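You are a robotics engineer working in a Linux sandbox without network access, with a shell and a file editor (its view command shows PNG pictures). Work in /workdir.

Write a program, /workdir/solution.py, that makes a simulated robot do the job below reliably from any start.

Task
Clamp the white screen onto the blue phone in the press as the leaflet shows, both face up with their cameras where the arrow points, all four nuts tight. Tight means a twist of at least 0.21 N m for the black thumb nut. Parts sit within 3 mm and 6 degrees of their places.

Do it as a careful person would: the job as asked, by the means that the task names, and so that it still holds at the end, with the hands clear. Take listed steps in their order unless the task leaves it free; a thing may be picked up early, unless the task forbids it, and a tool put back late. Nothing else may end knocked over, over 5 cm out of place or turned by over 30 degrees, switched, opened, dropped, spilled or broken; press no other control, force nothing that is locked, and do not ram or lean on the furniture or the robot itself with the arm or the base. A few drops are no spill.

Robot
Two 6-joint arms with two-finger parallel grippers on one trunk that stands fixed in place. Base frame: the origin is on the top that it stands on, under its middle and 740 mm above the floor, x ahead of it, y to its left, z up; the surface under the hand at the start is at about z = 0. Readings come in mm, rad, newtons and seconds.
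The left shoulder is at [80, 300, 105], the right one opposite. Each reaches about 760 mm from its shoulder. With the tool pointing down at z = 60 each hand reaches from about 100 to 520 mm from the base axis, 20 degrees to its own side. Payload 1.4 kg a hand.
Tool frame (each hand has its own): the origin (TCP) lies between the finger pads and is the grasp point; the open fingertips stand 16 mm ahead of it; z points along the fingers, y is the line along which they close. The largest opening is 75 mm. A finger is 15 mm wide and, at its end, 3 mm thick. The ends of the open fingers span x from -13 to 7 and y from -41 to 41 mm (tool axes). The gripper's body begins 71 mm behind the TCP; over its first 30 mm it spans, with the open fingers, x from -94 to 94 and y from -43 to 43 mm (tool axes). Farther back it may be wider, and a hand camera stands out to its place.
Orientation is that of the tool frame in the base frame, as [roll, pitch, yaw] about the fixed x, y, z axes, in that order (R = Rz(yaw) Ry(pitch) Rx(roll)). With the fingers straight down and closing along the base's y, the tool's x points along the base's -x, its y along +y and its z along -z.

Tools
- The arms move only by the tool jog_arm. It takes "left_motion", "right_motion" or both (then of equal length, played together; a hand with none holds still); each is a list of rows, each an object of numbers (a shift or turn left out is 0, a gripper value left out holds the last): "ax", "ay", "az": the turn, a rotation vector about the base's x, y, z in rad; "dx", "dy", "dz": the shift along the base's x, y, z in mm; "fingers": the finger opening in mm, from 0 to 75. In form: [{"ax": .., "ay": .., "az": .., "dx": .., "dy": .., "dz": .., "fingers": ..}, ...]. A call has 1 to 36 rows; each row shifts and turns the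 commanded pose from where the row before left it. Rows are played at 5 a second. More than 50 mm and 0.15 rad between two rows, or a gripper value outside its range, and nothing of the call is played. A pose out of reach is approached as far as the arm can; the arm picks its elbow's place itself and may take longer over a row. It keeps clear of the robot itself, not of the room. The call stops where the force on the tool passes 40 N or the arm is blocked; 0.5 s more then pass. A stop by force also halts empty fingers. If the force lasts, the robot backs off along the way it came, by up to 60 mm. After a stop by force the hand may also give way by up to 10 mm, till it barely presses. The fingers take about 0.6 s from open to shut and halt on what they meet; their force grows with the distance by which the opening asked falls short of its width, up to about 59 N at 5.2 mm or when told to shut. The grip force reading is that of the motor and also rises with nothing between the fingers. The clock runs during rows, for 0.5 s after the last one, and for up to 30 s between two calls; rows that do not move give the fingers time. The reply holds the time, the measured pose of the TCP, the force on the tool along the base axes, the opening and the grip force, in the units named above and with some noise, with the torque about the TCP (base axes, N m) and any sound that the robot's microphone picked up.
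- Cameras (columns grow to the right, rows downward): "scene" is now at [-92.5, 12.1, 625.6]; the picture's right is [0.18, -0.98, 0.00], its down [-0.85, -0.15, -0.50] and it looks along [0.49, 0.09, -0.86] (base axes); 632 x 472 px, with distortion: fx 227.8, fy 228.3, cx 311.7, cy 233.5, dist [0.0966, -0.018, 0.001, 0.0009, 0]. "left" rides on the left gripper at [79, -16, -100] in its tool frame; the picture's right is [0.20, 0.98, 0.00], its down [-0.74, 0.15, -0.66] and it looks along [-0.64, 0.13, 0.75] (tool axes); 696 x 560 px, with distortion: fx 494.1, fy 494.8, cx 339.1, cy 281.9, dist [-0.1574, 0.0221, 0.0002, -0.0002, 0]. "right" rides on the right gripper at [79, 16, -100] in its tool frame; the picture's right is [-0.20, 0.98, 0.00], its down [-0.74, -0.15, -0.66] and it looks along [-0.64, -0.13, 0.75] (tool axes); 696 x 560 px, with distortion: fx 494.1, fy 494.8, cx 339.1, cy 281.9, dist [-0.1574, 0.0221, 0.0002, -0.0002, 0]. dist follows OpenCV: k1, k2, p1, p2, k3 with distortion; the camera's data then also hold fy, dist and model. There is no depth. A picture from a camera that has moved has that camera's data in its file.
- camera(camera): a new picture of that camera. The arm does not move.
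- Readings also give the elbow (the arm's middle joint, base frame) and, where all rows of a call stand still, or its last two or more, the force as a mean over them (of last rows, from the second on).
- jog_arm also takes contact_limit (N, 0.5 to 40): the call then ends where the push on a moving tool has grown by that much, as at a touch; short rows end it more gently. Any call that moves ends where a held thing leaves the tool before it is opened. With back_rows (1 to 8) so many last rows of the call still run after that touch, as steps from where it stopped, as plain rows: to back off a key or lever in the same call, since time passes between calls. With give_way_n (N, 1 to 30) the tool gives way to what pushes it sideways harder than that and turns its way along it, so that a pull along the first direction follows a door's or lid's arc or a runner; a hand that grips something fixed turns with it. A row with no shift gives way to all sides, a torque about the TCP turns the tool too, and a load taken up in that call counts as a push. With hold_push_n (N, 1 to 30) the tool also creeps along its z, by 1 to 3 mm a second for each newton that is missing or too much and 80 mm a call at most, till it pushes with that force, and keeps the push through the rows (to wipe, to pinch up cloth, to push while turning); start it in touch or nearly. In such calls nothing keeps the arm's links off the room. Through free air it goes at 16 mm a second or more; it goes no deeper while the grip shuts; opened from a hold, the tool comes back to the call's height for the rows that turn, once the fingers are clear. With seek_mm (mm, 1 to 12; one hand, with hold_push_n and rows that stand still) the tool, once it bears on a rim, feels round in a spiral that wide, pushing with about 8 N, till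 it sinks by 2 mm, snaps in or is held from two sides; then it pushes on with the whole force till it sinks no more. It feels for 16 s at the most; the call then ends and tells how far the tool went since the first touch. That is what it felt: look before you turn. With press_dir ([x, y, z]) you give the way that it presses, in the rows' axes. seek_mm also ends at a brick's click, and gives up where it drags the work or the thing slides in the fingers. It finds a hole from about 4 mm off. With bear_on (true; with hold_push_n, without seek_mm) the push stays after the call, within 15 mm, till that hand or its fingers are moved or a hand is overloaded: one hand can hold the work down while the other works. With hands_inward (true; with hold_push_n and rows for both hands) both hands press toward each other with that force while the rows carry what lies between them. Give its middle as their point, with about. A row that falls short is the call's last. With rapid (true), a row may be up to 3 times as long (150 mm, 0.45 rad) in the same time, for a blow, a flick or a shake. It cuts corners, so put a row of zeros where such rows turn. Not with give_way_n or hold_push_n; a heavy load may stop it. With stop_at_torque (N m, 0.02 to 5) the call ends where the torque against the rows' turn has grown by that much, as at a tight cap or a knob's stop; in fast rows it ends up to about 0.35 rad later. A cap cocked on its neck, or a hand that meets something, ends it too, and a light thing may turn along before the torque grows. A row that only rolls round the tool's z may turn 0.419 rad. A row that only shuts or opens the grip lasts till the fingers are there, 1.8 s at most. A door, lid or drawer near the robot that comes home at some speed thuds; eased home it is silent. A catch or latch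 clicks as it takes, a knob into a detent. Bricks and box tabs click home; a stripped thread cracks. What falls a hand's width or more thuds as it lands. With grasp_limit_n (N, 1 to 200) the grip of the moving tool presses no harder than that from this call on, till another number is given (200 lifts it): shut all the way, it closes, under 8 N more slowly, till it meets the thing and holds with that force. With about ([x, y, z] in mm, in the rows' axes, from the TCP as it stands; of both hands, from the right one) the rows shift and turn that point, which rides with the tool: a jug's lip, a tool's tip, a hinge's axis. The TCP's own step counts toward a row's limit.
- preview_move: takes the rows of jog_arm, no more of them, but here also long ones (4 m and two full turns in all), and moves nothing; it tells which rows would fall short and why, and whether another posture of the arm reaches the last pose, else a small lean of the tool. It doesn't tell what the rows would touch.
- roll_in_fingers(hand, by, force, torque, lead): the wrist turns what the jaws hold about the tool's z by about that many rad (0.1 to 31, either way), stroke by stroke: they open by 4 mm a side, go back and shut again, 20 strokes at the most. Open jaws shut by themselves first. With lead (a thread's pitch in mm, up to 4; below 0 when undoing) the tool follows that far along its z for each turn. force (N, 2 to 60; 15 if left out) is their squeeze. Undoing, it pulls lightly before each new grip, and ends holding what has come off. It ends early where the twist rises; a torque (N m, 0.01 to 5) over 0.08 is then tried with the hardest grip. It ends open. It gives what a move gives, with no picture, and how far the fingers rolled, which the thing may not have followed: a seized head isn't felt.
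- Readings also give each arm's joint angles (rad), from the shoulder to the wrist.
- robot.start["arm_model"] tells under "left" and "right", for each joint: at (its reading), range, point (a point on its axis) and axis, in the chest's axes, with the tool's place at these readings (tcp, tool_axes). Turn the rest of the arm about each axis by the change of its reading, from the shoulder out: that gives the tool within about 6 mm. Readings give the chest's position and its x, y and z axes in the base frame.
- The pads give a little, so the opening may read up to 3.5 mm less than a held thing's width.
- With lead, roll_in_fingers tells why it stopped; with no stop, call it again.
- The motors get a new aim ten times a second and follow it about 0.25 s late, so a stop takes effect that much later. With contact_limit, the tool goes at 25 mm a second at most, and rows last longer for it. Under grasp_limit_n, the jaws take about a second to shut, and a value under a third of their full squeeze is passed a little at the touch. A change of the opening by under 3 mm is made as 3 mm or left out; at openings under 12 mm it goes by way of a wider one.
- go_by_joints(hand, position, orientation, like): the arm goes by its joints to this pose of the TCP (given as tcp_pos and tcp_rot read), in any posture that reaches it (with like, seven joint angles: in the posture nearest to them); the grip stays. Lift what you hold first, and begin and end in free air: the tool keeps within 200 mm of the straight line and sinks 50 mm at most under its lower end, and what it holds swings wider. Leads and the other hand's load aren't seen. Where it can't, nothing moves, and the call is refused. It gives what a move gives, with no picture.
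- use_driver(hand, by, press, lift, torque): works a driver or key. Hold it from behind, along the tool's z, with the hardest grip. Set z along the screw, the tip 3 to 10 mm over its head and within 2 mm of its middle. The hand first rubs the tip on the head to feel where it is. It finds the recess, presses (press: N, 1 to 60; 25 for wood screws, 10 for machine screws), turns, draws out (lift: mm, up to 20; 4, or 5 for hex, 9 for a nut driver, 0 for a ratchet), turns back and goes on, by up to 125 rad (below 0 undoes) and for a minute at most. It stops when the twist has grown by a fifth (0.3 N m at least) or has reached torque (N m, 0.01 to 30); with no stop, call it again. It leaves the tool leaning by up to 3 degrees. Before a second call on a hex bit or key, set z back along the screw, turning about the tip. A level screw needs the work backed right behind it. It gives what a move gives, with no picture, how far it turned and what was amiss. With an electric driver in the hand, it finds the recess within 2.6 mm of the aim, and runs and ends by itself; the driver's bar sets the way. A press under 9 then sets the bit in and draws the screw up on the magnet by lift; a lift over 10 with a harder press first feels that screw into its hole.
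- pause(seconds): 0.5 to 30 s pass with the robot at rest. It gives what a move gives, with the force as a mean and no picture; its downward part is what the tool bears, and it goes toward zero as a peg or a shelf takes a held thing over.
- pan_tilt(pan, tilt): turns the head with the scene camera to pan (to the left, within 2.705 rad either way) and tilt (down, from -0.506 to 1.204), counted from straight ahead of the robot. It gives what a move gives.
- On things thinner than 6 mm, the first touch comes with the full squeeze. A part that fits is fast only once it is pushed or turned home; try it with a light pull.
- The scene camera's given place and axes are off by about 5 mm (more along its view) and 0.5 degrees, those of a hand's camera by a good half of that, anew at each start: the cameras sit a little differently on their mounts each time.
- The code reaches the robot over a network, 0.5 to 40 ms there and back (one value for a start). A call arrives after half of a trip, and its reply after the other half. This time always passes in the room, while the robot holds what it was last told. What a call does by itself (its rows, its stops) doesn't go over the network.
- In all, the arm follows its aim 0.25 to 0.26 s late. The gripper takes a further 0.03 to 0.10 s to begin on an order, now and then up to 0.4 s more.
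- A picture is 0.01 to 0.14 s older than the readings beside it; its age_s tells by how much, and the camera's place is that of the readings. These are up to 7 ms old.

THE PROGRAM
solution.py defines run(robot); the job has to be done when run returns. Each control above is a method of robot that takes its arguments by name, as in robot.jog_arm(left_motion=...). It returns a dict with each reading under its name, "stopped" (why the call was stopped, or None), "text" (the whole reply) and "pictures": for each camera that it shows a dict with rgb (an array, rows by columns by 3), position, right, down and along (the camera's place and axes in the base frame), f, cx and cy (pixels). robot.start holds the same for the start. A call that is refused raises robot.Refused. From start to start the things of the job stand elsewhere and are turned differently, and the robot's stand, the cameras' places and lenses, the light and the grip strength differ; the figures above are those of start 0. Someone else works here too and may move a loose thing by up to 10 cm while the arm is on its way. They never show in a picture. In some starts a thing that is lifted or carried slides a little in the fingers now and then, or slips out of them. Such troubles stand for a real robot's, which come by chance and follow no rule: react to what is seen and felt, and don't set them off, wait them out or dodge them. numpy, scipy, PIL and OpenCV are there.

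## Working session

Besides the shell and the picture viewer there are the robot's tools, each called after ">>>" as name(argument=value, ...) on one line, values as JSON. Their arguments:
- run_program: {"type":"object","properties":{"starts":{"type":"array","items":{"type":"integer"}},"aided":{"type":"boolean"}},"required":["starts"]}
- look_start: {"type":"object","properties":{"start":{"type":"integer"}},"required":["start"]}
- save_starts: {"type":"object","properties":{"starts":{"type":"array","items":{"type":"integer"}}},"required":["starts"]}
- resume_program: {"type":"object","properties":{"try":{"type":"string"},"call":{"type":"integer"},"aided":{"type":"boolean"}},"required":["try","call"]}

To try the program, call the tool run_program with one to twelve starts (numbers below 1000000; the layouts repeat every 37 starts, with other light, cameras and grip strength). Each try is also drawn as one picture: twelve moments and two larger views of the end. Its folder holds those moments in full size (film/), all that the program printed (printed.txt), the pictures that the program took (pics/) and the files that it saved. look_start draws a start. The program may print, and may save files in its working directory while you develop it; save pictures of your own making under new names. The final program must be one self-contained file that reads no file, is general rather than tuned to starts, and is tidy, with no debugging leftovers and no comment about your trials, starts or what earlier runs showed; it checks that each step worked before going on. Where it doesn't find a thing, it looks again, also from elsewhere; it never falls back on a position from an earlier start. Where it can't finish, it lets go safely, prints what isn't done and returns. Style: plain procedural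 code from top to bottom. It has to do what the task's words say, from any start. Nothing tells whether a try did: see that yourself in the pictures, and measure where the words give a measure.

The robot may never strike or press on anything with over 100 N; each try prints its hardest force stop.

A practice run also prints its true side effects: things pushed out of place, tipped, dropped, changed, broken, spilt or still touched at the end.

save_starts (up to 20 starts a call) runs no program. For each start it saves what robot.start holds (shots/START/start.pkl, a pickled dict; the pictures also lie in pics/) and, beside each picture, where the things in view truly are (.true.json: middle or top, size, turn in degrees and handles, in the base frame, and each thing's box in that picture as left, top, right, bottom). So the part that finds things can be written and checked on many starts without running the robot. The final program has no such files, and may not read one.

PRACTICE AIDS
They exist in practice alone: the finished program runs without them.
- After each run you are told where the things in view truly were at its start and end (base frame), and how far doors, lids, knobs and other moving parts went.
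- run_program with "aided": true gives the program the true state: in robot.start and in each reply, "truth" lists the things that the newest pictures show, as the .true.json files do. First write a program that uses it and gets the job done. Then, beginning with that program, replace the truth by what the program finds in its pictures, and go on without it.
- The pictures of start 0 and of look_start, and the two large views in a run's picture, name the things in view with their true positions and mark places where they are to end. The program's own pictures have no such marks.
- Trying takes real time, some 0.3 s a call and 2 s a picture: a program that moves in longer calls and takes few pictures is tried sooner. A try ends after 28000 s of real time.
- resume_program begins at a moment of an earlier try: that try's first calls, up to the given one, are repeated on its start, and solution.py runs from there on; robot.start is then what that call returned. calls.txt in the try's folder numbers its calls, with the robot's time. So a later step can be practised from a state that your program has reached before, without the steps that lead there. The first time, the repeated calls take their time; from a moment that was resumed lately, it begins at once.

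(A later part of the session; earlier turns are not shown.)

```bash
cd /workdir && cat src/45_room* src/50_motion*
```

```text
# ---------------------------------------------------------------- keeping clear
# The arm is a cloud of balls (x, y, z, radius); an obstacle is a box with a margin.

WALLS = (610.0, 410.0)
PARKED = np.array([-0.1, -0.25, 1.9, 0.9, np.pi / 2, 0])
MAST = pose((0, 0, 105), turn([0, -0.37, 0]))
JOINT_REACH = np.array([450, 450, 350, 260, 190, 110])


def gripper_balls(hand, gap):
    s = 1 if hand == "left" else -1
    rows = [np.linspace((-44, 0, -100, 32), (-44, 0, -170, 33), 4), np.linspace((-10, 0, -116, 8), (70, -14 * s, -110, 9), 5),
            [(87, -18 * s, -109, 24), (-80, 0, -95, 20)]]
    rows += [np.linspace((x, -42, -76, 15), (x, 42, -76, 15), 4) for x in (-20, -45, -70)]
    for side in (1, -1):
        for z, back, thick, count in ((14, -8, 3.2, 3), (7, -14, 4.4, 3), (-2, -22, 6, 3), (-12, -31, 8, 3),
                                      (-25, -43, 13.5, 3), (-42, -58, 21, 3), (-60, -95, 28, 4)):
            r, y = thick * 0.62, side * (gap + thick) / 2
            rows.append(np.linspace((6 - thick / 2, y, z, r), (back + thick / 2, y, z, r), count))
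    return np.vstack(rows)


def arm_balls(hand, q, tool_balls):
    """For joint angles (n, 6): the balls of the whole arm, with those that ride on the tool last."""
    T, points = arm_at(S["arm"][hand], q)
    foot = foot_error(hand, S["state"])
    across = np.cross(UP, unit(points[:, 0] - S["arm"][hand]["shoulder"][0]))
    T, (shoulder, elbow, bend, wrist) = foot @ T, np.moveaxis(apply(foot, points), 1, 0)
    pivot = np.cross(unit(wrist - bend), across)
    fore = elbow + 60 * np.cross(unit(bend - elbow), across)
    parts = [(shoulder + (elbow - shoulder) * t, 48) for t in (0.3, 0.5, 0.75, 1)]
    parts += [(fore + (bend - fore) * t, 42) for t in (0, 0.25, 0.5, 0.75, 1)]
    parts += [(wrist + pivot * 72, 38), (wrist + pivot * 45, 38), ((wrist + bend) / 2 + pivot * 35, 34)]
    links = np.stack([np.c_[p, np.full(len(p), r)] for p, r in parts], 1)
    riding = tool_balls[:, :3] @ np.swapaxes(T[:, :3, :3], 1, 2) + T[:, None, :3, 3]
    return np.concatenate([links, np.dstack([riding, np.tile(tool_balls[:, 3], (len(T), 1))])], 1)


def box(T, low, high, margin=0.0):
    low, high = np.array(low, float), np.array(high, float)
    return inv(T @ pose((low + high) / 2)), (high - low) / 2, margin


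def part_boxes(part):
    kind, T = KINDS[part["kind"]], part["T"]
    if part["kind"] == "stop":
        return [box(T, (-7, -7, 0), (8, 8, 14)), box(T, (-21, -7, 0), (0, 3, 14)), box(T, (-7, -21, 0), (3, 0, 14))]
    if part["kind"] in ROUND:
        core = 0.4 * kind["high"][0]
        return [box(T, (-core, -core, 0), (core, core, kind["high"][2] - core), 1.2 * core)]
    knob = [box(T, (-14, -14, 0), (14, 14, 34))] if part["kind"] == "plate" else []
    return [box(T, kind["low"], kind["high"])] + knob


def fixed_boxes():
    """The walls, the next bench, the leaflet, the mast and the arms' feet."""
    P, base = press_pose(), np.eye(4)
    doubt = np.sqrt(np.diag(S["leaflet doubt"]))
    boxes = [box(P, (WALLS[0], -2000, -100), (2000, 2000, 1500), 14), box(P, (-2000, WALLS[1], -100), (2000, 2000, 1500), 14),
             box(P, (-2000, -2000, -100), (-WALLS[0] - 40, 2000, 150), 14),
             box(S["leaflet"] @ LEAFLET_FACE, (-210, 0, -170), (210, 298, 0), 2 + 1.5 * max(doubt[:2])),
             box(MAST, (-12, -12, 0), (12, 12, 700), 20), box(base, (-12, -12, 0), (12, 12, 75), 38),
             box(base, (-25, -25, 0), (25, 25, 22), 30)]
    for hand in HANDS:
        foot = pose(S["arm"][hand]["shoulder"][0] * (1, 1, 0))
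        boxes += [box(foot, (-36, -100, -20), (36, 100, 2)), box(foot, (-8, -8, 0), (8, 8, 115), 42)]
    return boxes


def guarded(hand):
    """The room round an arm's foot that the robot keeps its grippers out of."""
    foot = foot_error(hand, S["state"]) @ pose(S["arm"][hand]["shoulder"][0] * (1, 1, 0))
    return [box(foot, (-14, -89, 0), (14, 89, 33), 28), box(foot, (0, 0, 0), (0, 0, 115), 55)]


def obstacles(hand, leaving=(), passing=False):
    """All that a hand must keep clear of; in passing, the press counts as a block as high as its posts.

    A hand leaves its parking place only when the other one is parked.
    """
    P = press_pose()
    boxes = fixed_boxes() + [box(P, (-143, -12, 0), (143, 12, 9)), box(P, (-120, -60, 0), (120, 60, SLAB_TOP))]
    boxes += [box(P, (*(post - 1), 0), (*(post + 1), POST_TOP - 3), 3) for post in POSTS]
    boxes += [box(P @ T, (x - 2, -20, 0), (x + 2, 20, STAND[1][2])) for T in STANDS for x in (-38, 38)]
    if passing:
        boxes += [box(P, (-104, -41, 0), (104, 41, POST_TOP)), box(P, (-2000, -2000, -100), (2000, 2000, 20))]
        boxes += guarded("left") + guarded("right")
    for part in S["parts"]:
        if part is not S["held"] and not any(part is other for other in leaving):
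            boxes += part_boxes(part)
    other = other_hand(hand)
    q = PARKED if S["parked"][hand] else joints_now(other)
    balls = arm_balls(other, q[None], gripper_balls(other, 75))[0]
    return boxes + [box(pose(b[:3]), (0, 0, 0), (0, 0, 0), b[3] + 25) for b in balls[(balls[:, 3] > 14)]]


def clearance(hand, q, tool_balls, boxes, most=25.0):
    """For joint angles (n, 6): the least distance of the arm from the boxes and of its hand from its own upper arm."""
    balls = arm_balls(hand, q, tool_balls)
    upper, riding = balls[:, :3, None], balls[:, None, 12:]
    own = np.linalg.norm(upper[..., :3] - riding[..., :3], axis=-1) - upper[..., 3] - riding[..., 3]
    least = np.minimum(own.min((1, 2)), most)
    balls = balls[:, 2:]
    low, high = (balls[..., :3] - balls[..., 3:]).min(0), (balls[..., :3] + balls[..., 3:]).max(0)
    middle, extent = (low + high) / 2, (high - low) / 2
    for into, half, margin in boxes:
        near = (np.abs(apply(into, middle)) - extent @ np.abs(into[:3, :3].T) - half).max(1) < most + margin
        if near.any():
            d = np.abs(apply(into, balls[:, near, :3])) - half
            distance = np.linalg.norm(np.maximum(d, 0), axis=-1) + np.minimum(d.max(-1), 0) - balls[:, near, 3]
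            least = np.minimum(least, distance.min(1) - margin)
    return least


def load_balls():
    """The held part as balls in the tool's frame."""
    if S["held"] is None:
        return np.zeros((0, 4))
    kind = KINDS[S["held"]["kind"]]
    xs, ys = [np.linspace(a + 3, b - 3, 2 + int((b - a) / 35)) for a, b in zip(kind["low"][:2], kind["high"][:2])]
    points = apply(inv(S["grip"]), [(x, y, 4) for x in xs for y in ys])
    return np.c_[points, np.full(len(points), 4.0)]


def between(a, b):
    return np.linspace(a, b, 2 + int(np.abs((b - a) * JOINT_REACH).max() / 12))


def detours(start, goal, scatter):
    """Random postures: about the direct way, round each of its ends, and swung about the foot from its ends."""
    dice, wobble = S["dice"], np.array([0.4, 0.8, 0.8, 0.8, 0.3, 0.6]) * scatter
    along = np.clip(dice.uniform(-0.2, 1.2, (200, 1)) + dice.normal(0, scatter, (200, 6)), 0, 1)
    direct = start + (goal - start) * along + dice.normal((0, -0.8 * scatter, 0, 0, 0, 0), wobble, (200, 6))
    direct[:, 1:] += (PARKED - direct)[:, 1:] * dice.uniform(0, scatter, (200, 1))
    near = np.array([start, goal])[dice.integers(2, size=400)] + dice.normal(0, wobble / 2, (400, 6))
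    near[200:, 0] = start[0] + (goal - start)[0] * along[:, 0]
    return direct, near[:200], near[200:]


def route(hand, goal, gap):
    """Joint angles along a free way from where the arm is to the goal, or None."""
    start, balls = joints_now(hand), np.vstack([gripper_balls(hand, gap), load_balls()])
    boxes = obstacles(hand, passing=True)
    ends = clearance(hand, np.array([start, goal]), balls, boxes)

    def free(a, b):
        path = between(a, b)
        from_ends = np.linalg.norm((path - np.array([start, goal])[:, None]) * JOINT_REACH, axis=2)
        needed = np.minimum((ends[:, None] - 1 + from_ends / 15).min(0), 9)
        return (clearance(hand, path, balls, boxes) >= needed).all()

    corners, joined = np.array([start, goal]), {}
    for scatter in (0.15, 0.3, 0.3, 0.6, 0.6, 0.9, 0.4):
        length = np.linalg.norm((corners[:, None] - corners) * JOINT_REACH, axis=2) + 30
        for _ in range(100):
            for edge, is_free in joined.items():
                length[edge] = length[edge[::-1]] = length[edge] * is_free
            before, way = dijkstra(length, indices=0, return_predecessors=True)[1], [1]
            while before[way[0]] >= 0:
                way.insert(0, before[way[0]])
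            edges = [tuple(sorted(edge)) for edge in zip(way, way[1:])]
            if not edges:
                break
            if all(joined.get(edge) or joined.setdefault(edge, free(*corners[list(edge)])) for edge in edges):
                return np.vstack([between(corners[a], corners[b])[1:] for a, b in zip(way, way[1:])])
        for via in detours(start, goal, scatter):
            via = np.vstack([start, via[leeway(hand, via) > 0.04]])
            corners = np.vstack([corners, via[1:][clearance(hand, via, balls, boxes)[1:] > 12][:12]])
    return None

# ---------------------------------------------------------------- moving


def other_hand(hand):
    return HANDS[hand == "left"]


def reading_of(hand):
    reply = S["reply"]
    return pose(reply[hand + "_tcp_pos"], Rotation.from_euler("xyz", reply[hand + "_tcp_rot"]).as_matrix())


def tool_of(hand):
    return corrected(hand, reading_of(hand))


def joints_now(hand):
    return joints_of(hand, tool_of(hand))


def gap_of(hand):
    return S["reply"][hand + "_finger_gap"]


def way_between(A, B):
    """The shift and the turn, about the base's axes, that take A to B."""
    return np.r_[B[:3, 3] - A[:3, 3], turn_of(B[:3, :3] @ A[:3, :3].T)]


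def moved_by(T, way):
    return pose(T[:3, 3] + way[:3], turn(way[3:]) @ T[:3, :3])


def move(hand, poses, fingers=None, step=45.0, rest=1, wait=0, **options):
    """Takes the tool through the poses; gives why it stopped, or None. S["aim"] follows the commanded pose."""
    steps, aim, swing = [np.zeros(6)] * wait, S["aim"][hand], 0.42 if options.get("rapid") else 0.145
    for T in poses:
        way = way_between(aim, as_read(hand, T))
        count = int(max(np.linalg.norm(way[:3]) / step, np.linalg.norm(way[3:]) / swing)) + 1
        steps += [way / count] * count
        aim = moved_by(aim, way)
    steps += [np.zeros(6)] * rest
    grip = {} if fingers is None else {"fingers": float(fingers)}
    rows = [dict(zip(("dx", "dy", "dz", "ax", "ay", "az"), map(float, way)), **grip) for way in steps]
    for first in range(0, len(rows), 36):
        reply = S["reply"] = S["robot"].jog_arm(**{hand + "_motion": rows[first:first + 36]}, **options)
        if reply["stopped"] or "out of reach" in reply["text"]:
            S["aim"][hand] = reading_of(hand)
            return reply["stopped"] or "out of reach"
    S["aim"][hand] = aim
    return None


def allow_for_lag(hand):
    """In free air, takes up what the tool lacks of its aim, so that the next move makes up for it."""
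    way = way_between(S["aim"][hand], reading_of(hand))
    usual = np.r_[1.5, 1.5, 1.5, 0.008, 0.008, 0.008]
    S["aim"][hand] = moved_by(S["aim"][hand], way - 0.65 * np.clip(way, -usual, usual))


def settle(hand, T, within, tries=6, fingers=None):
    """Brings the tool to T in free air, again and again until it is that near; tells whether nothing stopped it."""
    for _ in range(tries):
        if move(hand, [T], fingers):
            return False
        allow_for_lag(hand)
        miss = way_between(tool_of(hand), T)
        if np.linalg.norm(miss * (1, 1, 0.5, 50, 50, 70)) < within:
            break
    return True


def set_fingers(hand, gap, squeeze=None, rest=3):
    limit = {} if squeeze is None else {"grasp_limit_n": squeeze}
    return move(hand, [], gap, rest=rest, **limit)


def travel(hand, T, fingers=None):
    """Takes the tool to T round all obstacles, with the other arm parked; tells whether it got there."""
    if not park(other_hand(hand)):
        return False
    gap = max(fingers or 0, gap_of(hand))
    was_parked, S["parked"][hand] = S["parked"][hand], False
    path = route(hand, joints_of(hand, T), gap)
    if path is None and not was_parked and park(hand):
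        return travel(hand, T, fingers)
    S["parked"][hand] = was_parked and path is None
    return path is not None and follow(hand, path, fingers)


def follow(hand, path, fingers=None):
    poses, kept = tool_for(hand, path), [tool_of(hand)]
    for T, after in zip(poses, poses[1:]):
        way = way_between(kept[-1], after)
        if np.linalg.norm(way[:3]) > 42 or np.linalg.norm(way[3:]) > 0.135:
            kept.append(T)
    stopped = move(hand, kept[1:] + [poses[-1]], fingers)
    allow_for_lag(hand)
    return not stopped


def park(hand):
    """Folds the arm up on its own side."""
    if not S["parked"][hand]:
        path = route(hand, PARKED, gap_of(hand))
        S["parked"][hand] = path is not None and follow(hand, path)
    return S["parked"][hand]
```

```bash
cd /workdir && cat src/60_plan* src/70_screw*
```

```text
# ---------------------------------------------------------------- choosing grips
# A grip is the tool's pose in the part's frame. A seat names a grip: the point (x, y) between the pads, and the
# tool's yaw, its lean about the line along which it closes, and its roll. Goals are poses of a part.

NEVER = 1e6
PAD_POINT = np.array([-1.5, 0, 11])
LEANS = (0, 0.13, 0.26, 0.39, 0.52, 0.62, 0.7, 0.77, -0.13, -0.26, -0.39, -0.5)
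ROLLS = (0.1, -0.1, 0.2, -0.2, 0.28, -0.28)
TIP_HEIGHT = {"screen": 1.5, "plate": 15.0}
SHOVE_GAP = 68


def slots_of(kind):
    """The places of the parts of a kind, in the press's frame."""
    if kind == "stop":
        return [flat(*pin, SLAB_TOP, -k * np.pi / 2) for k, pin in enumerate(PINS)]
    if kind in ROUND:
        return [flat(*post, 39.6 if kind == "spring" else 59) for post in POSTS]
    return [flat(0, 0, {"phone": SLAB_TOP, "screen": 22, "pad": 24, "plate": 33.4}[kind])]


def free_slots(kind):
    taken = [part["slot"] for part in S["parts"] if part["kind"] == kind and part["placed"]]
    return [k for k in range(KINDS[kind]["count"]) if k not in taken]


def alike(kind, goal):
    """All poses that are as good as this one."""
    count = 24 if kind in ROUND else 2 if kind in ("pad", "plate") else 1
    return np.array([goal @ flat(0, 0, 0, a) for a in np.arange(count) * 2 * np.pi / count])


def tips_of(gap):
    return np.array([(x, side * (gap / 2 + y), 16.1) for side in (1, -1) for x in (-6.6, 5.8) for y in (0, 2.8)])


def on_press(part):
    return bool((np.abs(apply(inv(press_pose()), part["T"][:3, 3])[:2]) < (120, 60)).all())


def on_side(part):
    return abs(part["T"][2, 2]) < 0.5


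def lowest_of(part):
    kind = KINDS[part["kind"]]
    return corners_of(part["T"], kind["low"] + (1, 1, 0), kind["high"] - (1, 1, 0))[:, 2].min()


def grip_at(seat, gap, height):
    """The grip for a seat, with the lowest fingertip at a height."""
    x, y, yaw, lean, roll = seat
    R = turn([0, 0, yaw]) @ turn([roll, 0, 0]) @ aimed(0, lean)
    grip = pose((x, y, 0) - R @ PAD_POINT, R)
    return lifted(grip, height - apply(grip, tips_of(gap))[:, 2].min())


def tool_on(part, seat):
    """The tool's pose for taking a part by a seat; the fingertips stay above what the part rests on."""
    width, height = KINDS[part["kind"]]["width"], TIP_HEIGHT.get(part["kind"], 2.5)
    tool = part["T"] @ grip_at(seat, width, height)
    return lifted(tool, max(0, lowest_of(part) + min(height, 2.5) - apply(tool, tips_of(width))[:, 2].min()))


def seats_for(part, rolls):
    """The ways to take a part, and what speaks against each."""
    kind = part["kind"]
    if kind == "stop":
        spots = [(-2, -6.5, 0), (-2, -6.5, np.pi), (-6.5, -2, np.pi / 2), (-6.5, -2, -np.pi / 2)]
    elif kind in ROUND or kind == "plate":
        spots = [(0, 0, a) for a in np.arange(24) * np.pi / 12]
    else:
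        spots = [(x, 0, a) for x in (0, -14, 14, -26, 26) for a in (0, np.pi)]
    leans = LEANS + ((0.85,) if kind == "plate" else ())
    seats = np.array([(*spot, lean, roll) for spot in spots for lean in leans for roll in rolls])
    off_middle = (seats[:, 0] / 16) ** 2 * (kind != "stop")
    return seats, 3 * np.abs(seats[:, 3]) + 4 * seats[:, 3] ** 4 + off_middle + 60 * seats[:, 4] ** 2


def backed(tools, height):
    """Tool poses drawn up by a height, and a little back where they lean."""
    tools, way = tools.copy(), UP - tools[..., :3, 2]
    tools[..., :3, 3] += height * way / way[..., 2:]
    return tools


def cost_of(hand, stages, gap, boxes, least=0.0):
    """What speaks against taking the tool through the stages; each stage holds a pose for every choice."""
    q = joints_of(hand, np.array(stages))
    room = leeway(hand, q).min(0)
    cost, good = np.full(len(room), NEVER), np.flatnonzero(room > 0.05)
    if len(good):
        q, balls, offsets = q[:, good].reshape(-1, 6), gripper_balls(hand, gap), S["state"][ERRORS[hand]][:6]
        clear = clearance(hand, q, balls, boxes, 8).reshape(len(stages), -1).min(0)
        allowed = clearance(hand, q - offsets, balls, guarded(hand), 14).reshape(len(stages), -1).min(0)
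        cost[good] = 6 * np.maximum(0.35 - room[good], 0) + (8 - clear) ** 2 / 14 + (14 - allowed) ** 2 / 40
        cost[good[(clear <= least) | (allowed < least - 5)]] = NEVER
    return cost


def cost_of_failures(hand, part, tools):
    """Speaks against tool poses that are like those that have failed on this part."""
    cost = np.zeros(len(tools))
    for failed_hand, failed in part["failed"]:
        unlike = 2 * np.linalg.norm((tools - failed)[:, :3, :3], axis=(1, 2))
        cost += 3 * (failed_hand == hand) * np.exp(-unlike - np.linalg.norm((tools - failed)[:, :3, 3], axis=1) / 25)
    return cost


def hover_height(goal):
    return max(POST_TOP + 12 - goal[2, 3], 14) if goal[2, 3] > 5 else 35


def best_goal(hand, part, grip, goal, boxes, least=0.0):
    """For a part held by this grip: the cost of the best of the alike goals, and that goal."""
    goals, high = alike(part["kind"], goal), hover_height(goal)
    stages = [lifted(goals @ grip, h) for h in (4 if part["kind"] == "screen" else 1.5, high / 3, high)]
    cost = cost_of(hand, stages, KINDS[part["kind"]]["width"] + 6, boxes, least)
    return cost.min(), goals[np.argmin(cost)]


def pick_options(hand, part, rolls=(0,)):
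    """The seats by which a hand can take a part: cost, seat and opening, the best first."""
    seats, dislike = seats_for(part, rolls)
    tools, boxes = np.array([tool_on(part, seat) for seat in seats]), obstacles(hand, [part])
    gaps = np.minimum(KINDS[part["kind"]]["width"] + np.array([16, 10, 6, 4]), 75)
    stages = [backed(tools, h) for h in (0, 14, 40)]
    costs = np.array([cost_of(hand, stages, gap, boxes) + extra for gap, extra in zip(gaps, (0, 0.8, 2.5, 4))])
    cost = costs.min(0) + dislike + cost_of_failures(hand, part, tools)
    return [(cost[k], seats[k], gaps[np.argmin(costs[:, k])]) for k in np.argsort(cost) if cost[k] < NEVER]


def direct_plan(part, goal, options):
    """The best way to take a part to a goal in one grip, given each hand's options."""
    best = dict(cost=NEVER)
    for hand in HANDS:
        boxes, tried = obstacles(hand, [part]), set()
        for cost, seat, gap in options[hand]:
            cost += 0.3 * S["parked"][hand]
            if cost < best["cost"] and not (part["kind"] in ROUND and tuple(seat[3:]) in tried):
                tried.add(tuple(seat[3:]))
                cost += best_goal(hand, part, inv(part["T"]) @ tool_on(part, seat), goal, boxes)[0]
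                if cost < best["cost"]:
                    best = dict(cost=cost, hand=hand, seat=seat, gap=gap, goal=goal, part=part, tool=tool_on)
    return best


def free_spots(part):
    """Poses in which a part may lie on the bench with room all round, the handiest first."""
    kind, draw = KINDS[part["kind"]], np.random.default_rng(0)
    spots = np.array([flat(x, y, 0, a) for x, y, a in draw.uniform((110, -480, -np.pi), (520, 480, np.pi), (3000, 3))])
    outline = [(x, y, 4) for x in np.linspace(kind["low"][0], kind["high"][0], 2 + int(kind["high"][0] / 12))
               for y in np.linspace(kind["low"][1], kind["high"][1], 2 + int(kind["high"][1] / 12))]
    X = np.array(outline) @ np.swapaxes(spots[:, :3, :3], 1, 2) + spots[:, None, :3, 3]
    room = np.full(len(spots), 40.0)
    for into, half, margin in obstacles(HANDS[0], [part]) + [box(press_pose() @ T, *STAND) for T in STANDS]:
        room = np.minimum(room, np.linalg.norm(np.maximum(np.abs(apply(into, X)) - half, 0), axis=-1).min(1) - margin)
    far = np.linalg.norm(spots[:, :3, 3] - (press_pose()[:3, 3] + part["T"][:3, 3]) / 2, axis=1)
    return spots[room > 12][np.argsort((far - 6 * room)[room > 12])]


def relay_plan(part, goal):
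    """The best way to lay a part down where it can be taken better; a small one may be taken askew for that."""
    best, found = dict(cost=NEVER), 0
    rolls = (0,) + ROLLS * (KINDS[part["kind"]]["count"] > 1)
    options = {hand: pick_options(hand, part, rolls)[:30] for hand in HANDS}
    for spot in free_spots(part)[:250]:
        first = direct_plan(part, spot, options)
        if first["cost"] < best["cost"]:
            kept, part["T"] = part["T"], spot
            first["cost"] += direct_plan(part, goal, {hand: pick_options(hand, part) for hand in HANDS})["cost"]
            part["T"] = kept
            found += first["cost"] < NEVER
            best = min(best, first, key=lambda plan: plan["cost"])
        if found == 8:
            break
    return dict(best, slot=None)


def leans_on_stand(part):
    """Whether a phone or a screen has slid off its stand, so that one long edge is on the bench."""
    return part["kind"] in ("phone", "screen") and abs(part["T"][2, 1]) > 0.14 and lowest_of(part) < 5


def tool_beside(part, seat):
    """The tool's pose with one finger just outside the low edge of a leaning part; seat[1] is the room left there."""
    x, room, yaw, lean, _ = seat
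    kind, side = KINDS[part["kind"]], np.sign(part["T"][2, 1])
    edge = apply(part["T"], (x, -side * kind["high"][1], kind["high"][2]))
    grip = grip_at((0, side * (SHOVE_GAP / 2 - room), yaw, lean, 0.04 * side * np.cos(yaw)), SHOVE_GAP, 1.5)
    return flat(*edge[:2], lowest_of(part), yaw_of(part["T"])) @ grip


def shove_of(part):
    """The shift up its own slope that brings a leaning part's middle well over its stand."""
    slope = part["T"][2, 1]
    return pose(part["T"][:3, 1] * np.sign(slope) * min(STAND[1][2] / abs(slope) - 15, 40))


def shove_plan(part):
    """The best way to slide a leaning part back onto its stand."""
    best = dict(cost=NEVER)
    seats = np.array([(x, room, yaw, lean, 0) for x in (0, -12, 12, -24, 24, -36, 36) for room in (4, 2.5, 1.2)
                      for yaw in (0, np.pi) for lean in LEANS])
    tools = np.array([tool_beside(part, seat) for seat in seats])
    stages = [backed(T, h) for T in (tools, shove_of(part) @ tools) for h in (0, 14, 40)]
    for hand in HANDS:
        cost = cost_of(hand, stages, SHOVE_GAP, obstacles(hand, [part]), -1) + cost_of_failures(hand, part, tools)
        cost += 5 * np.abs(seats[:, 3]) + (seats[:, 0] / 18) ** 2 + 5 / seats[:, 1]
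        if cost.min() < best["cost"]:
            best = dict(cost=cost.min(), hand=hand, seat=seats[np.argmin(cost)], gap=SHOVE_GAP, part=part, tool=tool_beside)
    return best


def plan_for(kind):
    """Which loose part of a kind goes next, to which slot, and how."""
    parts, slots = loose(kind), free_slots(kind)
    goals = [press_pose() @ slots_of(kind)[k] for k in slots]
    plans = []
    for part in parts:
        options = {hand: pick_options(hand, part) for hand in HANDS}
        plans.append([direct_plan(part, goal, options) for goal in goals])
    costs = np.array([[min(plan["cost"], 20) for plan in row] for row in plans])
    for i, j in sorted(zip(*linear_sum_assignment(costs)), key=lambda pair: costs[pair]):
        part, plan = parts[i], dict(plans[i][j], slot=slots[j])
        if leans_on_stand(part) and (kind == "screen" or plan["cost"] > 5):
            shove = shove_plan(part)
            if shove["cost"] < NEVER:
                return shove
        if plan["cost"] > (NEVER - 1 if kind == "screen" else 9):
            plan = min(plan, relay_plan(part, goals[j]), key=lambda p: p["cost"] + 2 * (p["slot"] is None))
        if plan["cost"] < NEVER:
            return plan
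    return None

# ---------------------------------------------------------------- screwing the nuts down
# A stance is a hand, its grip on a nut, and the angles about the post at which its strokes begin and end.

PITCH = 1.25
SNUG = 52.0  # the height at which a nut is just clear of its spring
TOUCH, TIGHT = 0.17, 0.45  # N m as read: well over the 0.21 that is asked, as the reading includes the joints' friction


def round_nut(nut, grip, angles):
    return np.array([flat(*nut["T"][:3, 3], a) @ grip for a in angles])


def best_stance(nut):
    """The stance that gives long strokes with little lean, or None."""
    best, angles = dict(worth=-NEVER), np.arange(48) * np.pi / 24
    for hand in HANDS:
        boxes = obstacles(hand, [nut])
        for lean in (0, 0.1, 0.2, 0.3, 0.4, 0.52):
            grip = inv(nut["T"]) @ tool_on(nut, (0, 0, 0, lean, 0))
            tools = round_nut(nut, grip, angles)
            good = (cost_of(hand, [tools], 42, boxes) < NEVER) & (leeway(hand, joints_of(hand, tools)) > 0.08)
            good &= np.abs(joints_of(hand, tools)[:, 5]) < 1.85
            count, first = max((np.argmin(np.roll(good, -k)), k) for k in range(len(good)))
            end, span = angles[first], angles[max(count - 1, 0)]
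            way_in = cost_of(hand, [backed(round_nut(nut, grip, [end + span / 2]), 92 - nut["T"][2, 3])], 44, boxes)[0]
            worth = span - 3 * lean - 0.3 * S["parked"][hand]
            if span > 0.7 and way_in < NEVER and worth > best["worth"]:
                best = dict(worth=worth, hand=hand, nut=nut, grip=grip, lean=lean, begin=end + span, end=end, middle=end + span / 2)
    return best if "hand" in best else None


def see_nut(hand, nut):
    """Measures where a nut is on its post."""
    view = look(hand)
    learn_from_press(view)
    found = refit(view, nut, spread(0.7, 0.7, 4, 1, 1, 0.1), 14)
    if found["match"] > 0.6:
        nut["T"] = flat(*found["T"][:3, 3])


def come_to_nut(nut):
    """Brings open fingers round a nut on its post; gives the stance, or None."""
    stance = best_stance(nut)
    if stance is None:
        return None
    hand, grip, middle = stance["hand"], stance["grip"], [stance["middle"]]
    if not travel(hand, backed(round_nut(nut, grip, middle)[0], 92 - nut["T"][2, 3]), 44):
        return None
    settle(hand, backed(round_nut(nut, grip, middle)[0], 15), 1.5, 2)
    see_nut(hand, nut)
    return stance if settle(hand, round_nut(nut, grip, middle)[0], 1, 3) else None


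def angle_of(stance):
    return stance["middle"] + wrap(yaw_of(tool_of(stance["hand"]) @ inv(stance["grip"])) - stance["middle"])


def swing(stance, to, fingers, **options):
    """Sets the fingers, then turns the tool about the nut to an angle."""
    at = angle_of(stance)
    quick = stance["lean"] < 0.15 and abs(to - at) > 1
    angles = np.linspace(at, to, 2 + int(abs(to - at) / (0.4 if quick else 0.14)))[1:]
    return move(stance["hand"], round_nut(stance["nut"], stance["grip"], angles), fingers, wait=1, rapid=quick, **options)


def swing_open(stance, to):
    """Takes the twist off, opens the fingers and turns to an angle."""
    hand = stance["hand"]
    if twist_on(hand) > 0.2:
        move(hand, round_nut(stance["nut"], stance["grip"], [angle_of(stance)]))
    if swing(stance, to, 40):
        swing(stance, to, 40)
    allow_for_lag(hand)


def twist_on(hand):
    """The torque against the tool's roll, as it acts about the post."""
    along = tool_of(hand)[:3, 2]
    return S["reply"][hand + "_wrist_torque"] @ along / along[2]


def turn_nut(nut, most, until):
    """Turns a nut by so much at most, or until the twist is reached; notes the turn and the twist.

    Long ways are made in long strokes with a light grip; under load the steps are short.
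    """
    stance, running = come_to_nut(nut), most > 5
    step = 4 if running else 0.12 if nut.get("twist", 0) > TOUCH else 0.35
    nut.update(turned=0.0, twist=0.0)
    if stance is None:
        return
    hand = stance["hand"]
    for _ in range(60):
        if angle_of(stance) - stance["end"] < (0.6 if running else 0.15):
            swing_open(stance, stance["begin"])
        before = angle_of(stance)
        to = max(before - min(step, most - nut["turned"] + 0.05), stance["end"])
        stopped = swing(stance, to, 0, grasp_limit_n=20 if running else 200)
        if gap_of(hand) < 26:
            break
        turned = before - angle_of(stance)
        nut.update(turned=nut["turned"] + turned, twist=twist_on(hand), T=lifted(nut["T"], -PITCH * turned / (2 * np.pi)))
        if stopped or nut["twist"] > until or nut["turned"] > most - 0.1:
            break
        step = step if running else 0.12 if nut["twist"] > TOUCH else 0.35
    swing_open(stance, stance["middle"])
    if running:
        see_nut(hand, nut)
    rise(hand, 30)


def tighten_nuts():
    """Runs the nuts down, then goes round them crosswise until none gives any more; tells whether all are tight."""
    nuts = sorted((part for part in S["parts"] if part["kind"] == "nut"), key=lambda nut: (0, 2, 1, 3).index(nut["slot"]))
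    for nut in nuts:
        for _ in range(4):
            if nut["T"][2, 3] > SNUG + 2.5:
                turn_nut(nut, (nut["T"][2, 3] - SNUG) / PITCH * 2 * np.pi, TOUCH)
    until = TOUCH
    for _ in range(14):
        for nut in nuts:
            turn_nut(nut, 2, until)
        if all(nut["twist"] > TIGHT and nut["turned"] < 0.25 for nut in nuts):
            break
        if sum(nut["twist"] > TOUCH for nut in nuts) > 2:
            until = TIGHT
    return all(nut["twist"] > 0.35 and nut["T"][2, 3] < SNUG + 2.5 for nut in nuts)
```

```bash
cd /workdir && cp -r src src_bak3 && cat ev.sh && ls runs | tail -30 | tr '\n' ' '; echo; grep -l "RID\|left the\|leaves" runs/*/log.txt | tr '\n' ' '; echo; grep -h -i "STOP jog_arm" runs/*/log.txt | sed 's/^\[[^]]*\]//' | cut -c1-120 | sed 's/[0-9.]\+/N/g' | sort | uniq -c | sort -rn | head
```

```text
#!/bin/bash
# events of a run
for d in runs/$1*; do echo "== $d: $(tail -1 $d/printed.txt | cut -c1-100)"; grep -E "FAILED|TAKE False|PUT False|SITS False|RID|LAID|STOP|SOUND|None|slot shove" $d/log.txt | cut -c1-${2:-130} | head -${3:-14}; done
018_start9 019_start5 019_start9 020_start5 020_start9 021_start9 022_start9 023_start9 024_start9 025_start11 025_start14 025_start19 025_start20 025_start33 025_start4 026_start4 027_start4 028_start13 028_start16 028_start17 028_start18 028_start21 028_start22 028_start25 028_start32 028_start34 028_start35 028_start4 028_start8 029_start8 
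runs/013_start1/log.txt runs/016_start6/log.txt runs/017_start12/log.txt runs/020_start9/log.txt runs/025_start14/log.txt runs/025_start4/log.txt runs/028_start17/log.txt runs/028_start21/log.txt 
     54    STOP jog_arm None ["left hand out of reach, approached as far as the arm can: row N (row N: the arm would meet the ro
      8    STOP jog_arm stopped in row N (left hand): the force on the tool changed by as much as was asked; the commanded pose 
      6    STOP jog_arm stopped in row N (right hand): the held thing left the tool; the commanded pose is now the measured one 
      6    STOP jog_arm None ["right hand out of reach, approached as far as the arm can: row N (row N: the arm would meet the r
      5    STOP jog_arm stopped in row N (right hand): the force on the tool changed by as much as was asked; the commanded pose
      2    STOP jog_arm stopped in row N (right hand): the torque grew by the amount asked; the commanded pose is now the measu
      2    STOP jog_arm stopped in row N (right hand): the held thing left the tool; the commanded pose is now the measured one
      2    STOP jog_arm stopped in row N (right hand): the force on the tool passed its limit at N N (the readings are from aft
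      2    STOP jog_arm stopped in row N (left hand): the held thing left the tool; the commanded pose is now the measured one [
      2    STOP jog_arm None ["right hand out of reach, approached as far as the arm can: row N (row N: the arm can't take that 
```

```bash
cd /workdir && cat src/20_edges* src/25_hand* src/40_calib* | head -270
```

```text
# ---------------------------------------------------------------- edge models
# An edge is a row: start, end, the normals of its two faces, the way out of the shape, the mix of red, green
# and blue in which the shape stands out (zeros: any), and its weight where both faces are seen.

ANY = (0, 0, 0)
DARK = (-0.58, -0.58, -0.58)
LIGHT = (0.58, 0.58, 0.58)
RED = (0.82, -0.41, -0.41)
ORANGE = (0.7, 0, -0.7)
GREEN = (-0.85, 0.45, -0.25)
YELLOW = (0.41, 0.41, -0.82)
BLUE = (-0.7, 0, 0.7)


def drawn(poly, z, colour, hole=False):
    """The outline of a flat mark; poly runs counterclockwise."""
    a = at_height(poly, z)
    b = np.roll(a, -1, 0)
    out = unit(np.cross(b - a, UP)) * (-1 if hole else 1)
    return [np.r_[p, q, UP, UP, o, colour, -1] for p, q, o in zip(a, b, out)], []


def loft(rings, colour, crease=0.5, smooth=False, solid=True):
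    """A body through rings (polygon, height), from the bottom up."""
    rings = [at_height(p, z) for p, z in rings]
    n = len(rings[0])
    sides = [unit(np.cross(np.roll(a, -1, 0) - a, b - a)) for a, b in zip(rings, rings[1:])]
    faces = [np.tile(-UP, (n, 1))] + sides + [np.tile(UP, (n, 1))]
    edges = []
    for k, ring in enumerate(rings):
        for i in range(n):
            f, g = faces[k][i], faces[k + 1][i]
            edges.append(np.r_[ring[i], ring[(i + 1) % n], f, g, unit(f + g), colour, crease])
            if k < len(sides):
                f, g = sides[k][i - 1], sides[k][i]
                edges.append(np.r_[ring[i], rings[k + 1][i], f, g, unit(f + g), colour, 0 if smooth else crease])
    planes = [np.r_[-UP, rings[0][0, 2]], np.r_[UP, -rings[-1][0, 2]]]
    planes += [np.r_[f, -f @ p] for ring, side in zip(rings, sides) for p, f in zip(ring, side)]
    return edges, [np.array(planes)] if solid else []


def block(poly, z0, z1, colour, **kind):
    return loft([(poly, z0), (poly, z1)], colour, **kind)


def only_hiding(piece):
    return [], piece[1]


def sample_count(length, spacing):
    return np.maximum(1, np.round(length / spacing)).astype(int)


def shifted(piece, T):
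    R = T[:3, :3]
    edges = [np.r_[apply(T, e[:6].reshape(2, 3)).ravel(), (e[6:15].reshape(3, 3) @ R.T).ravel(), e[15:]] for e in piece[0]]
    return edges, [planes @ inv(T) for planes in piece[1]]


def make_model(pieces, spacing, one_colour=False):
    """Points along the edges of the pieces, and the convex bodies that may hide them."""
    E = np.array([e for piece in pieces for e in piece[0]])
    length = np.linalg.norm(E[:, 3:6] - E[:, :3], axis=1)
    count = sample_count(length, spacing)
    index = np.repeat(np.arange(len(E)), count)
    t = np.concatenate([(np.arange(c) + 0.5) / c for c in count])[:, None]
    E = E[index]
    return dict(X=E[:, :3] * (1 - t) + E[:, 3:6] * t, along=unit(E[:, 3:6] - E[:, :3]), f=E[:, 6:9], g=E[:, 9:12],
                out=E[:, 12:15], colour=E[:, 15:18], crease=E[:, 18], span=(length / count)[index],
                bodies=[b for piece in pieces for b in piece[1]], one_colour=one_colour)


def joined(models):
    """One model made of several, each at its pose."""
    whole = {key: np.concatenate([model[key] for model, _ in models]) for key in ("colour", "crease", "span")}
    whole.update({key: np.vstack([model[key] @ T[:3, :3].T for model, T in models]) for key in ("along", "f", "g", "out")})
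    return dict(whole, X=np.vstack([apply(T, model["X"]) for model, T in models]), one_colour=False,
                bodies=[planes @ inv(T) for model, T in models for planes in model["bodies"]])


def narrowed(model, factor):
    return dict(model, X=model["X"] * (1, factor, 1), bodies=[planes / (1, factor, 1, 1) for planes in model["bodies"]])
# ---------------------------------------------------------------- the gripper (tool frame)

# Sections of a finger: z, back x, front x, and its inner and outer face, counted from the opening.
FINGER = [(-66, -72, 7, 3.3, 26), (-53, -67.6, 5.8, 3.55, 25.2), (-10.8, -29.9, 5.8, 0.87, 7.6),
          (16.1, -6.6, 5.8, 0.03, 2.8)]


def finger_rings(gap, side):
    return [(rect(back, front, *sorted((side * (gap / 2 + a), side * (gap / 2 + b)))), z)
            for z, back, front, a, b in FINGER]


def finger_model(gap):
    pieces = []
    for side in (1, -1):
        rings = finger_rings(gap, side)
        pieces.append(loft(rings[1:], DARK, crease=0, solid=False))
        pieces += [only_hiding(loft(rings[k:k + 2], DARK)) for k in range(3)]
    return make_model(pieces, 1.0)


def free_of_gripper(view, mount, gap):
    free = np.ones(view["img"].shape[:2], np.uint8)
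    for side in (1, -1):
        rings = [at_height(*ring) for ring in finger_rings(gap, side)]
        for a, b in zip(rings, rings[1:]):
            X = np.vstack([a + (b - a) * t for t in np.linspace(0, 1, 4)])
            for k in range(0, 12, 4):
                hull = cv2.convexHull(np.round(project(view, apply(inv(mount), X[k:k + 8]))).astype(np.int32))
                cv2.fillConvexPoly(free, hull, 0)
    rail = project(view, apply(inv(mount), [(7, y, -58) for y in np.linspace(-75, 75, 9)]))
    cv2.fillPoly(free, [np.round(np.vstack([rail, rail[::-1] + (0, 600)])).astype(np.int32)], 0)
    return cv2.erode(free, np.ones((3, 3), np.uint8))


def nominal_mount(hand):
    s = 1 if hand == "left" else -1
    right, along = unit([0.203 * s, 0.979, 0]), unit([-0.643, 0.133 * s, 0.754])
    right = unit(right - along * (right @ along))
    return pose((78.7, -16.45 * s, -99.4), np.c_[right, np.cross(along, right), along])


# ---------------------------------------------------------------- where the hands truly are
# A Kalman filter learns, from pictures of the press, each arm's joint offsets (6) and the error of its foot (6),
# and the press's place (x, y, yaw). The state of the whole job is kept in S.

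S = {}
ERRORS = {"left": slice(0, 12), "right": slice(12, 24)}
ARM_SAG = np.radians([0, 0.45, -0.3, 0, 0, 0, 0, 0, 0, 0, -0.95, 0])
ARM_DOUBT = np.r_[np.radians([0.4, 0.5, 0.4, 3, 1.6, 2.2]), 1.3, 1.8, 1.3, np.radians([0.2, 0.3, 0.15])]
ARM_SURPRISE = np.r_[np.radians([0.3, 0.45, 0.45, 0.8, 0.6, 0.6]), np.zeros(6)]
PLAY = np.r_[0.5, 0.5, 0.5, np.radians([0.14, 0.14, 0.14])]


def begin_filter(press):
    """In the arms' rest pose the fingertips are read truly, which ties each foot's shift to the other errors."""
    state, tied = np.r_[ARM_SAG, ARM_SAG, press[:2, 3], yaw_of(press)], np.eye(27)
    for hand in HANDS:
        home, foot = S["home"][hand], ERRORS[hand].start + np.arange(6, 9)
        tips = np.array([corrected(hand, home, state + d)[:3, 3] for d in np.vstack([np.zeros(27), 1e-4 * np.eye(27)])])
        tied[foot] += tied[foot] - (tips[1:] - tips[0]).T / 1e-4
        state[foot] += home[:3, 3] - tips[0]
    S["state"] = state
    S["doubt"] = tied @ np.diag(np.r_[ARM_DOUBT, ARM_DOUBT, 8, 8, np.radians(1.2)] ** 2) @ tied.T


def press_pose(state=None):
    x, y, yaw = (S["state"] if state is None else state)[24:]
    return flat(x, y, 0, yaw)


def foot_error(hand, state):
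    foot = pose(S["arm"][hand]["shoulder"][0] * (1, 1, 0))
    return foot @ stepped(state[ERRORS[hand]][6:]) @ inv(foot)


def with_offsets(arm, T, offsets):
    return tool_at(arm, joints_for(arm, T) + offsets)


def corrected(hand, reading, state=None):
    state = S["state"] if state is None else state
    return foot_error(hand, state) @ with_offsets(S["arm"][hand], reading, state[ERRORS[hand]][:6])


def as_read(hand, T):
    return with_offsets(S["arm"][hand], inv(foot_error(hand, S["state"])) @ T, -S["state"][ERRORS[hand]][:6])


def joints_of(hand, T):
    return joints_for(S["arm"][hand], inv(foot_error(hand, S["state"])) @ T)


def tool_for(hand, q):
    return foot_error(hand, S["state"]) @ tool_at(S["arm"][hand], q)


def leeway(hand, q):
    """How far these joint angles are from the limits, and the elbow from being stretched."""
    low, high = S["arm"][hand]["limits"].T + S["state"][ERRORS[hand]][:6]
    return np.minimum(q - np.maximum(low, [-2.4, -0.7, 0.38, -9, 0.5, -9]), np.minimum(high, [2.4, 9, 2.8, 9, 2.65, 9]) - q).min(-1)


def carried(T):
    """Takes a small step in one frame to the same step in a frame in which that one has the pose T."""
    R = T[:3, :3]
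    return np.block([[R, np.cross(T[:3, 3], R.T).T], [np.zeros((3, 3)), R]])


def seen_doubt(view, T, press=False):
    """How a thing at T would seem to shift with the filter's state, and the covariance that the joints' play adds."""
    hand, columns = view["hand"], []
    tool = corrected(hand, view["reading"])
    for k in range(27):
        state = S["state"] + 1e-4 * (np.arange(27) == k)
        thing = press_pose(state) @ inv(press_pose()) @ T if press else T
        moved = corrected(hand, view["reading"], state) if k // 12 == HANDS.index(hand) else tool
        columns.append(step_of(inv(T) @ tool @ inv(moved) @ thing) / 1e-4)
    G = carried(inv(T) @ tool)
    return np.array(columns).T, G @ np.diag(PLAY ** 2) @ G.T


def models_of(parts):
    return [(KINDS[part["kind"]]["model"], part["T"]) for part in parts]


def fit_press(view, doubt, shift):
    """Fits the press. The plate and the springs on it help, but they have some play on the posts, which then decide."""
    P = press_pose()
    helps = [part["placed"] and part["kind"] in ("plate", "spring") for part in S["parts"]]
    helpers = [(model, inv(P) @ T) for model, T in models_of(compress(S["parts"], helps))]
    others = models_of(part for part, helping in zip(S["parts"], helps) if not helping)
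    guesses = [P @ flat(0, 0, 0, a) for a in (np.radians([0, -2.5, 2.5, -5, 5]) if shift > 20 else [0])]
    reaches = (14, 9, 6, 4, 3, 2, 2) if shift > 20 else (5, 4, 3, 2, 2)
    found = best_fit(view, joined([(PRESS, np.eye(4))] + helpers), guesses, inv(doubt), shift, reaches, others, mean=P)
    if helpers and found["match"] > 0:
        play = inv(spread(0.5, 0.5, 0.5, 0.2, 0.2, 0.2))
        prior = inv(inv(found["info"] + inv(doubt)) + play)
        bare = fit(view, PRESS, found["T"], prior, (4, 3, 2), others + [(model, found["T"] @ T) for model, T in helpers])
        found.update(T=bare["T"], info=bare["info"] + prior)
    return found


def learn_from_press(view):
    """Finds the press in a hand's picture and improves the filter; gives the fit, in the view's new frame.

    In a new posture the arm may be farther off than the filter allows for; then only a clear match counts.
    """
    P, surprise = press_pose(), np.zeros(27)
    surprise[ERRORS[view["hand"]]] = ARM_SURPRISE
    H, play = seen_doubt(view, P, True)
    scale = view["f"] / np.linalg.norm(view["cam"][:3, 3] - P[:3, 3])
    for before, least in ((S["doubt"], 0.55), (S["doubt"] + np.diag(surprise ** 2), 0.74)):
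        doubt = H @ before @ H.T + play
        shift = int(np.clip(3 * np.sqrt(np.trace(doubt[:3, :3])) * scale, 8, 75))
        found = fit_press(view, doubt, shift)
        if found["match"] > least and found["length"] > (350 if shift > 20 else 130):
            noise = play + inv(found["info"] / 4 + spread(30, 30, 30, 10, 10, 10))
            miss, total = step_of(inv(P) @ found["T"]), H @ before @ H.T + noise
            if miss @ np.linalg.solve(total, miss) < 60:
                break
    else:
        return None
    gain = before @ H.T @ inv(total)
    S["state"] = S["state"] + gain @ miss
    S["doubt"] = before - gain @ H @ before + np.diag(np.r_[ARM_DOUBT, ARM_DOUBT, 0, 0, 0] / 100) ** 2
    S["leaflet"] = press_pose() @ inv(P) @ S["leaflet"]
    for part in S["parts"]:
        part["T"] = press_pose() @ inv(P) @ part["T"]
    camera = corrected(view["hand"], view["reading"]) @ S["mount"][view["hand"]]
    found["T"], view["cam"] = camera @ inv(view["cam"]) @ found["T"], camera
    return found
```

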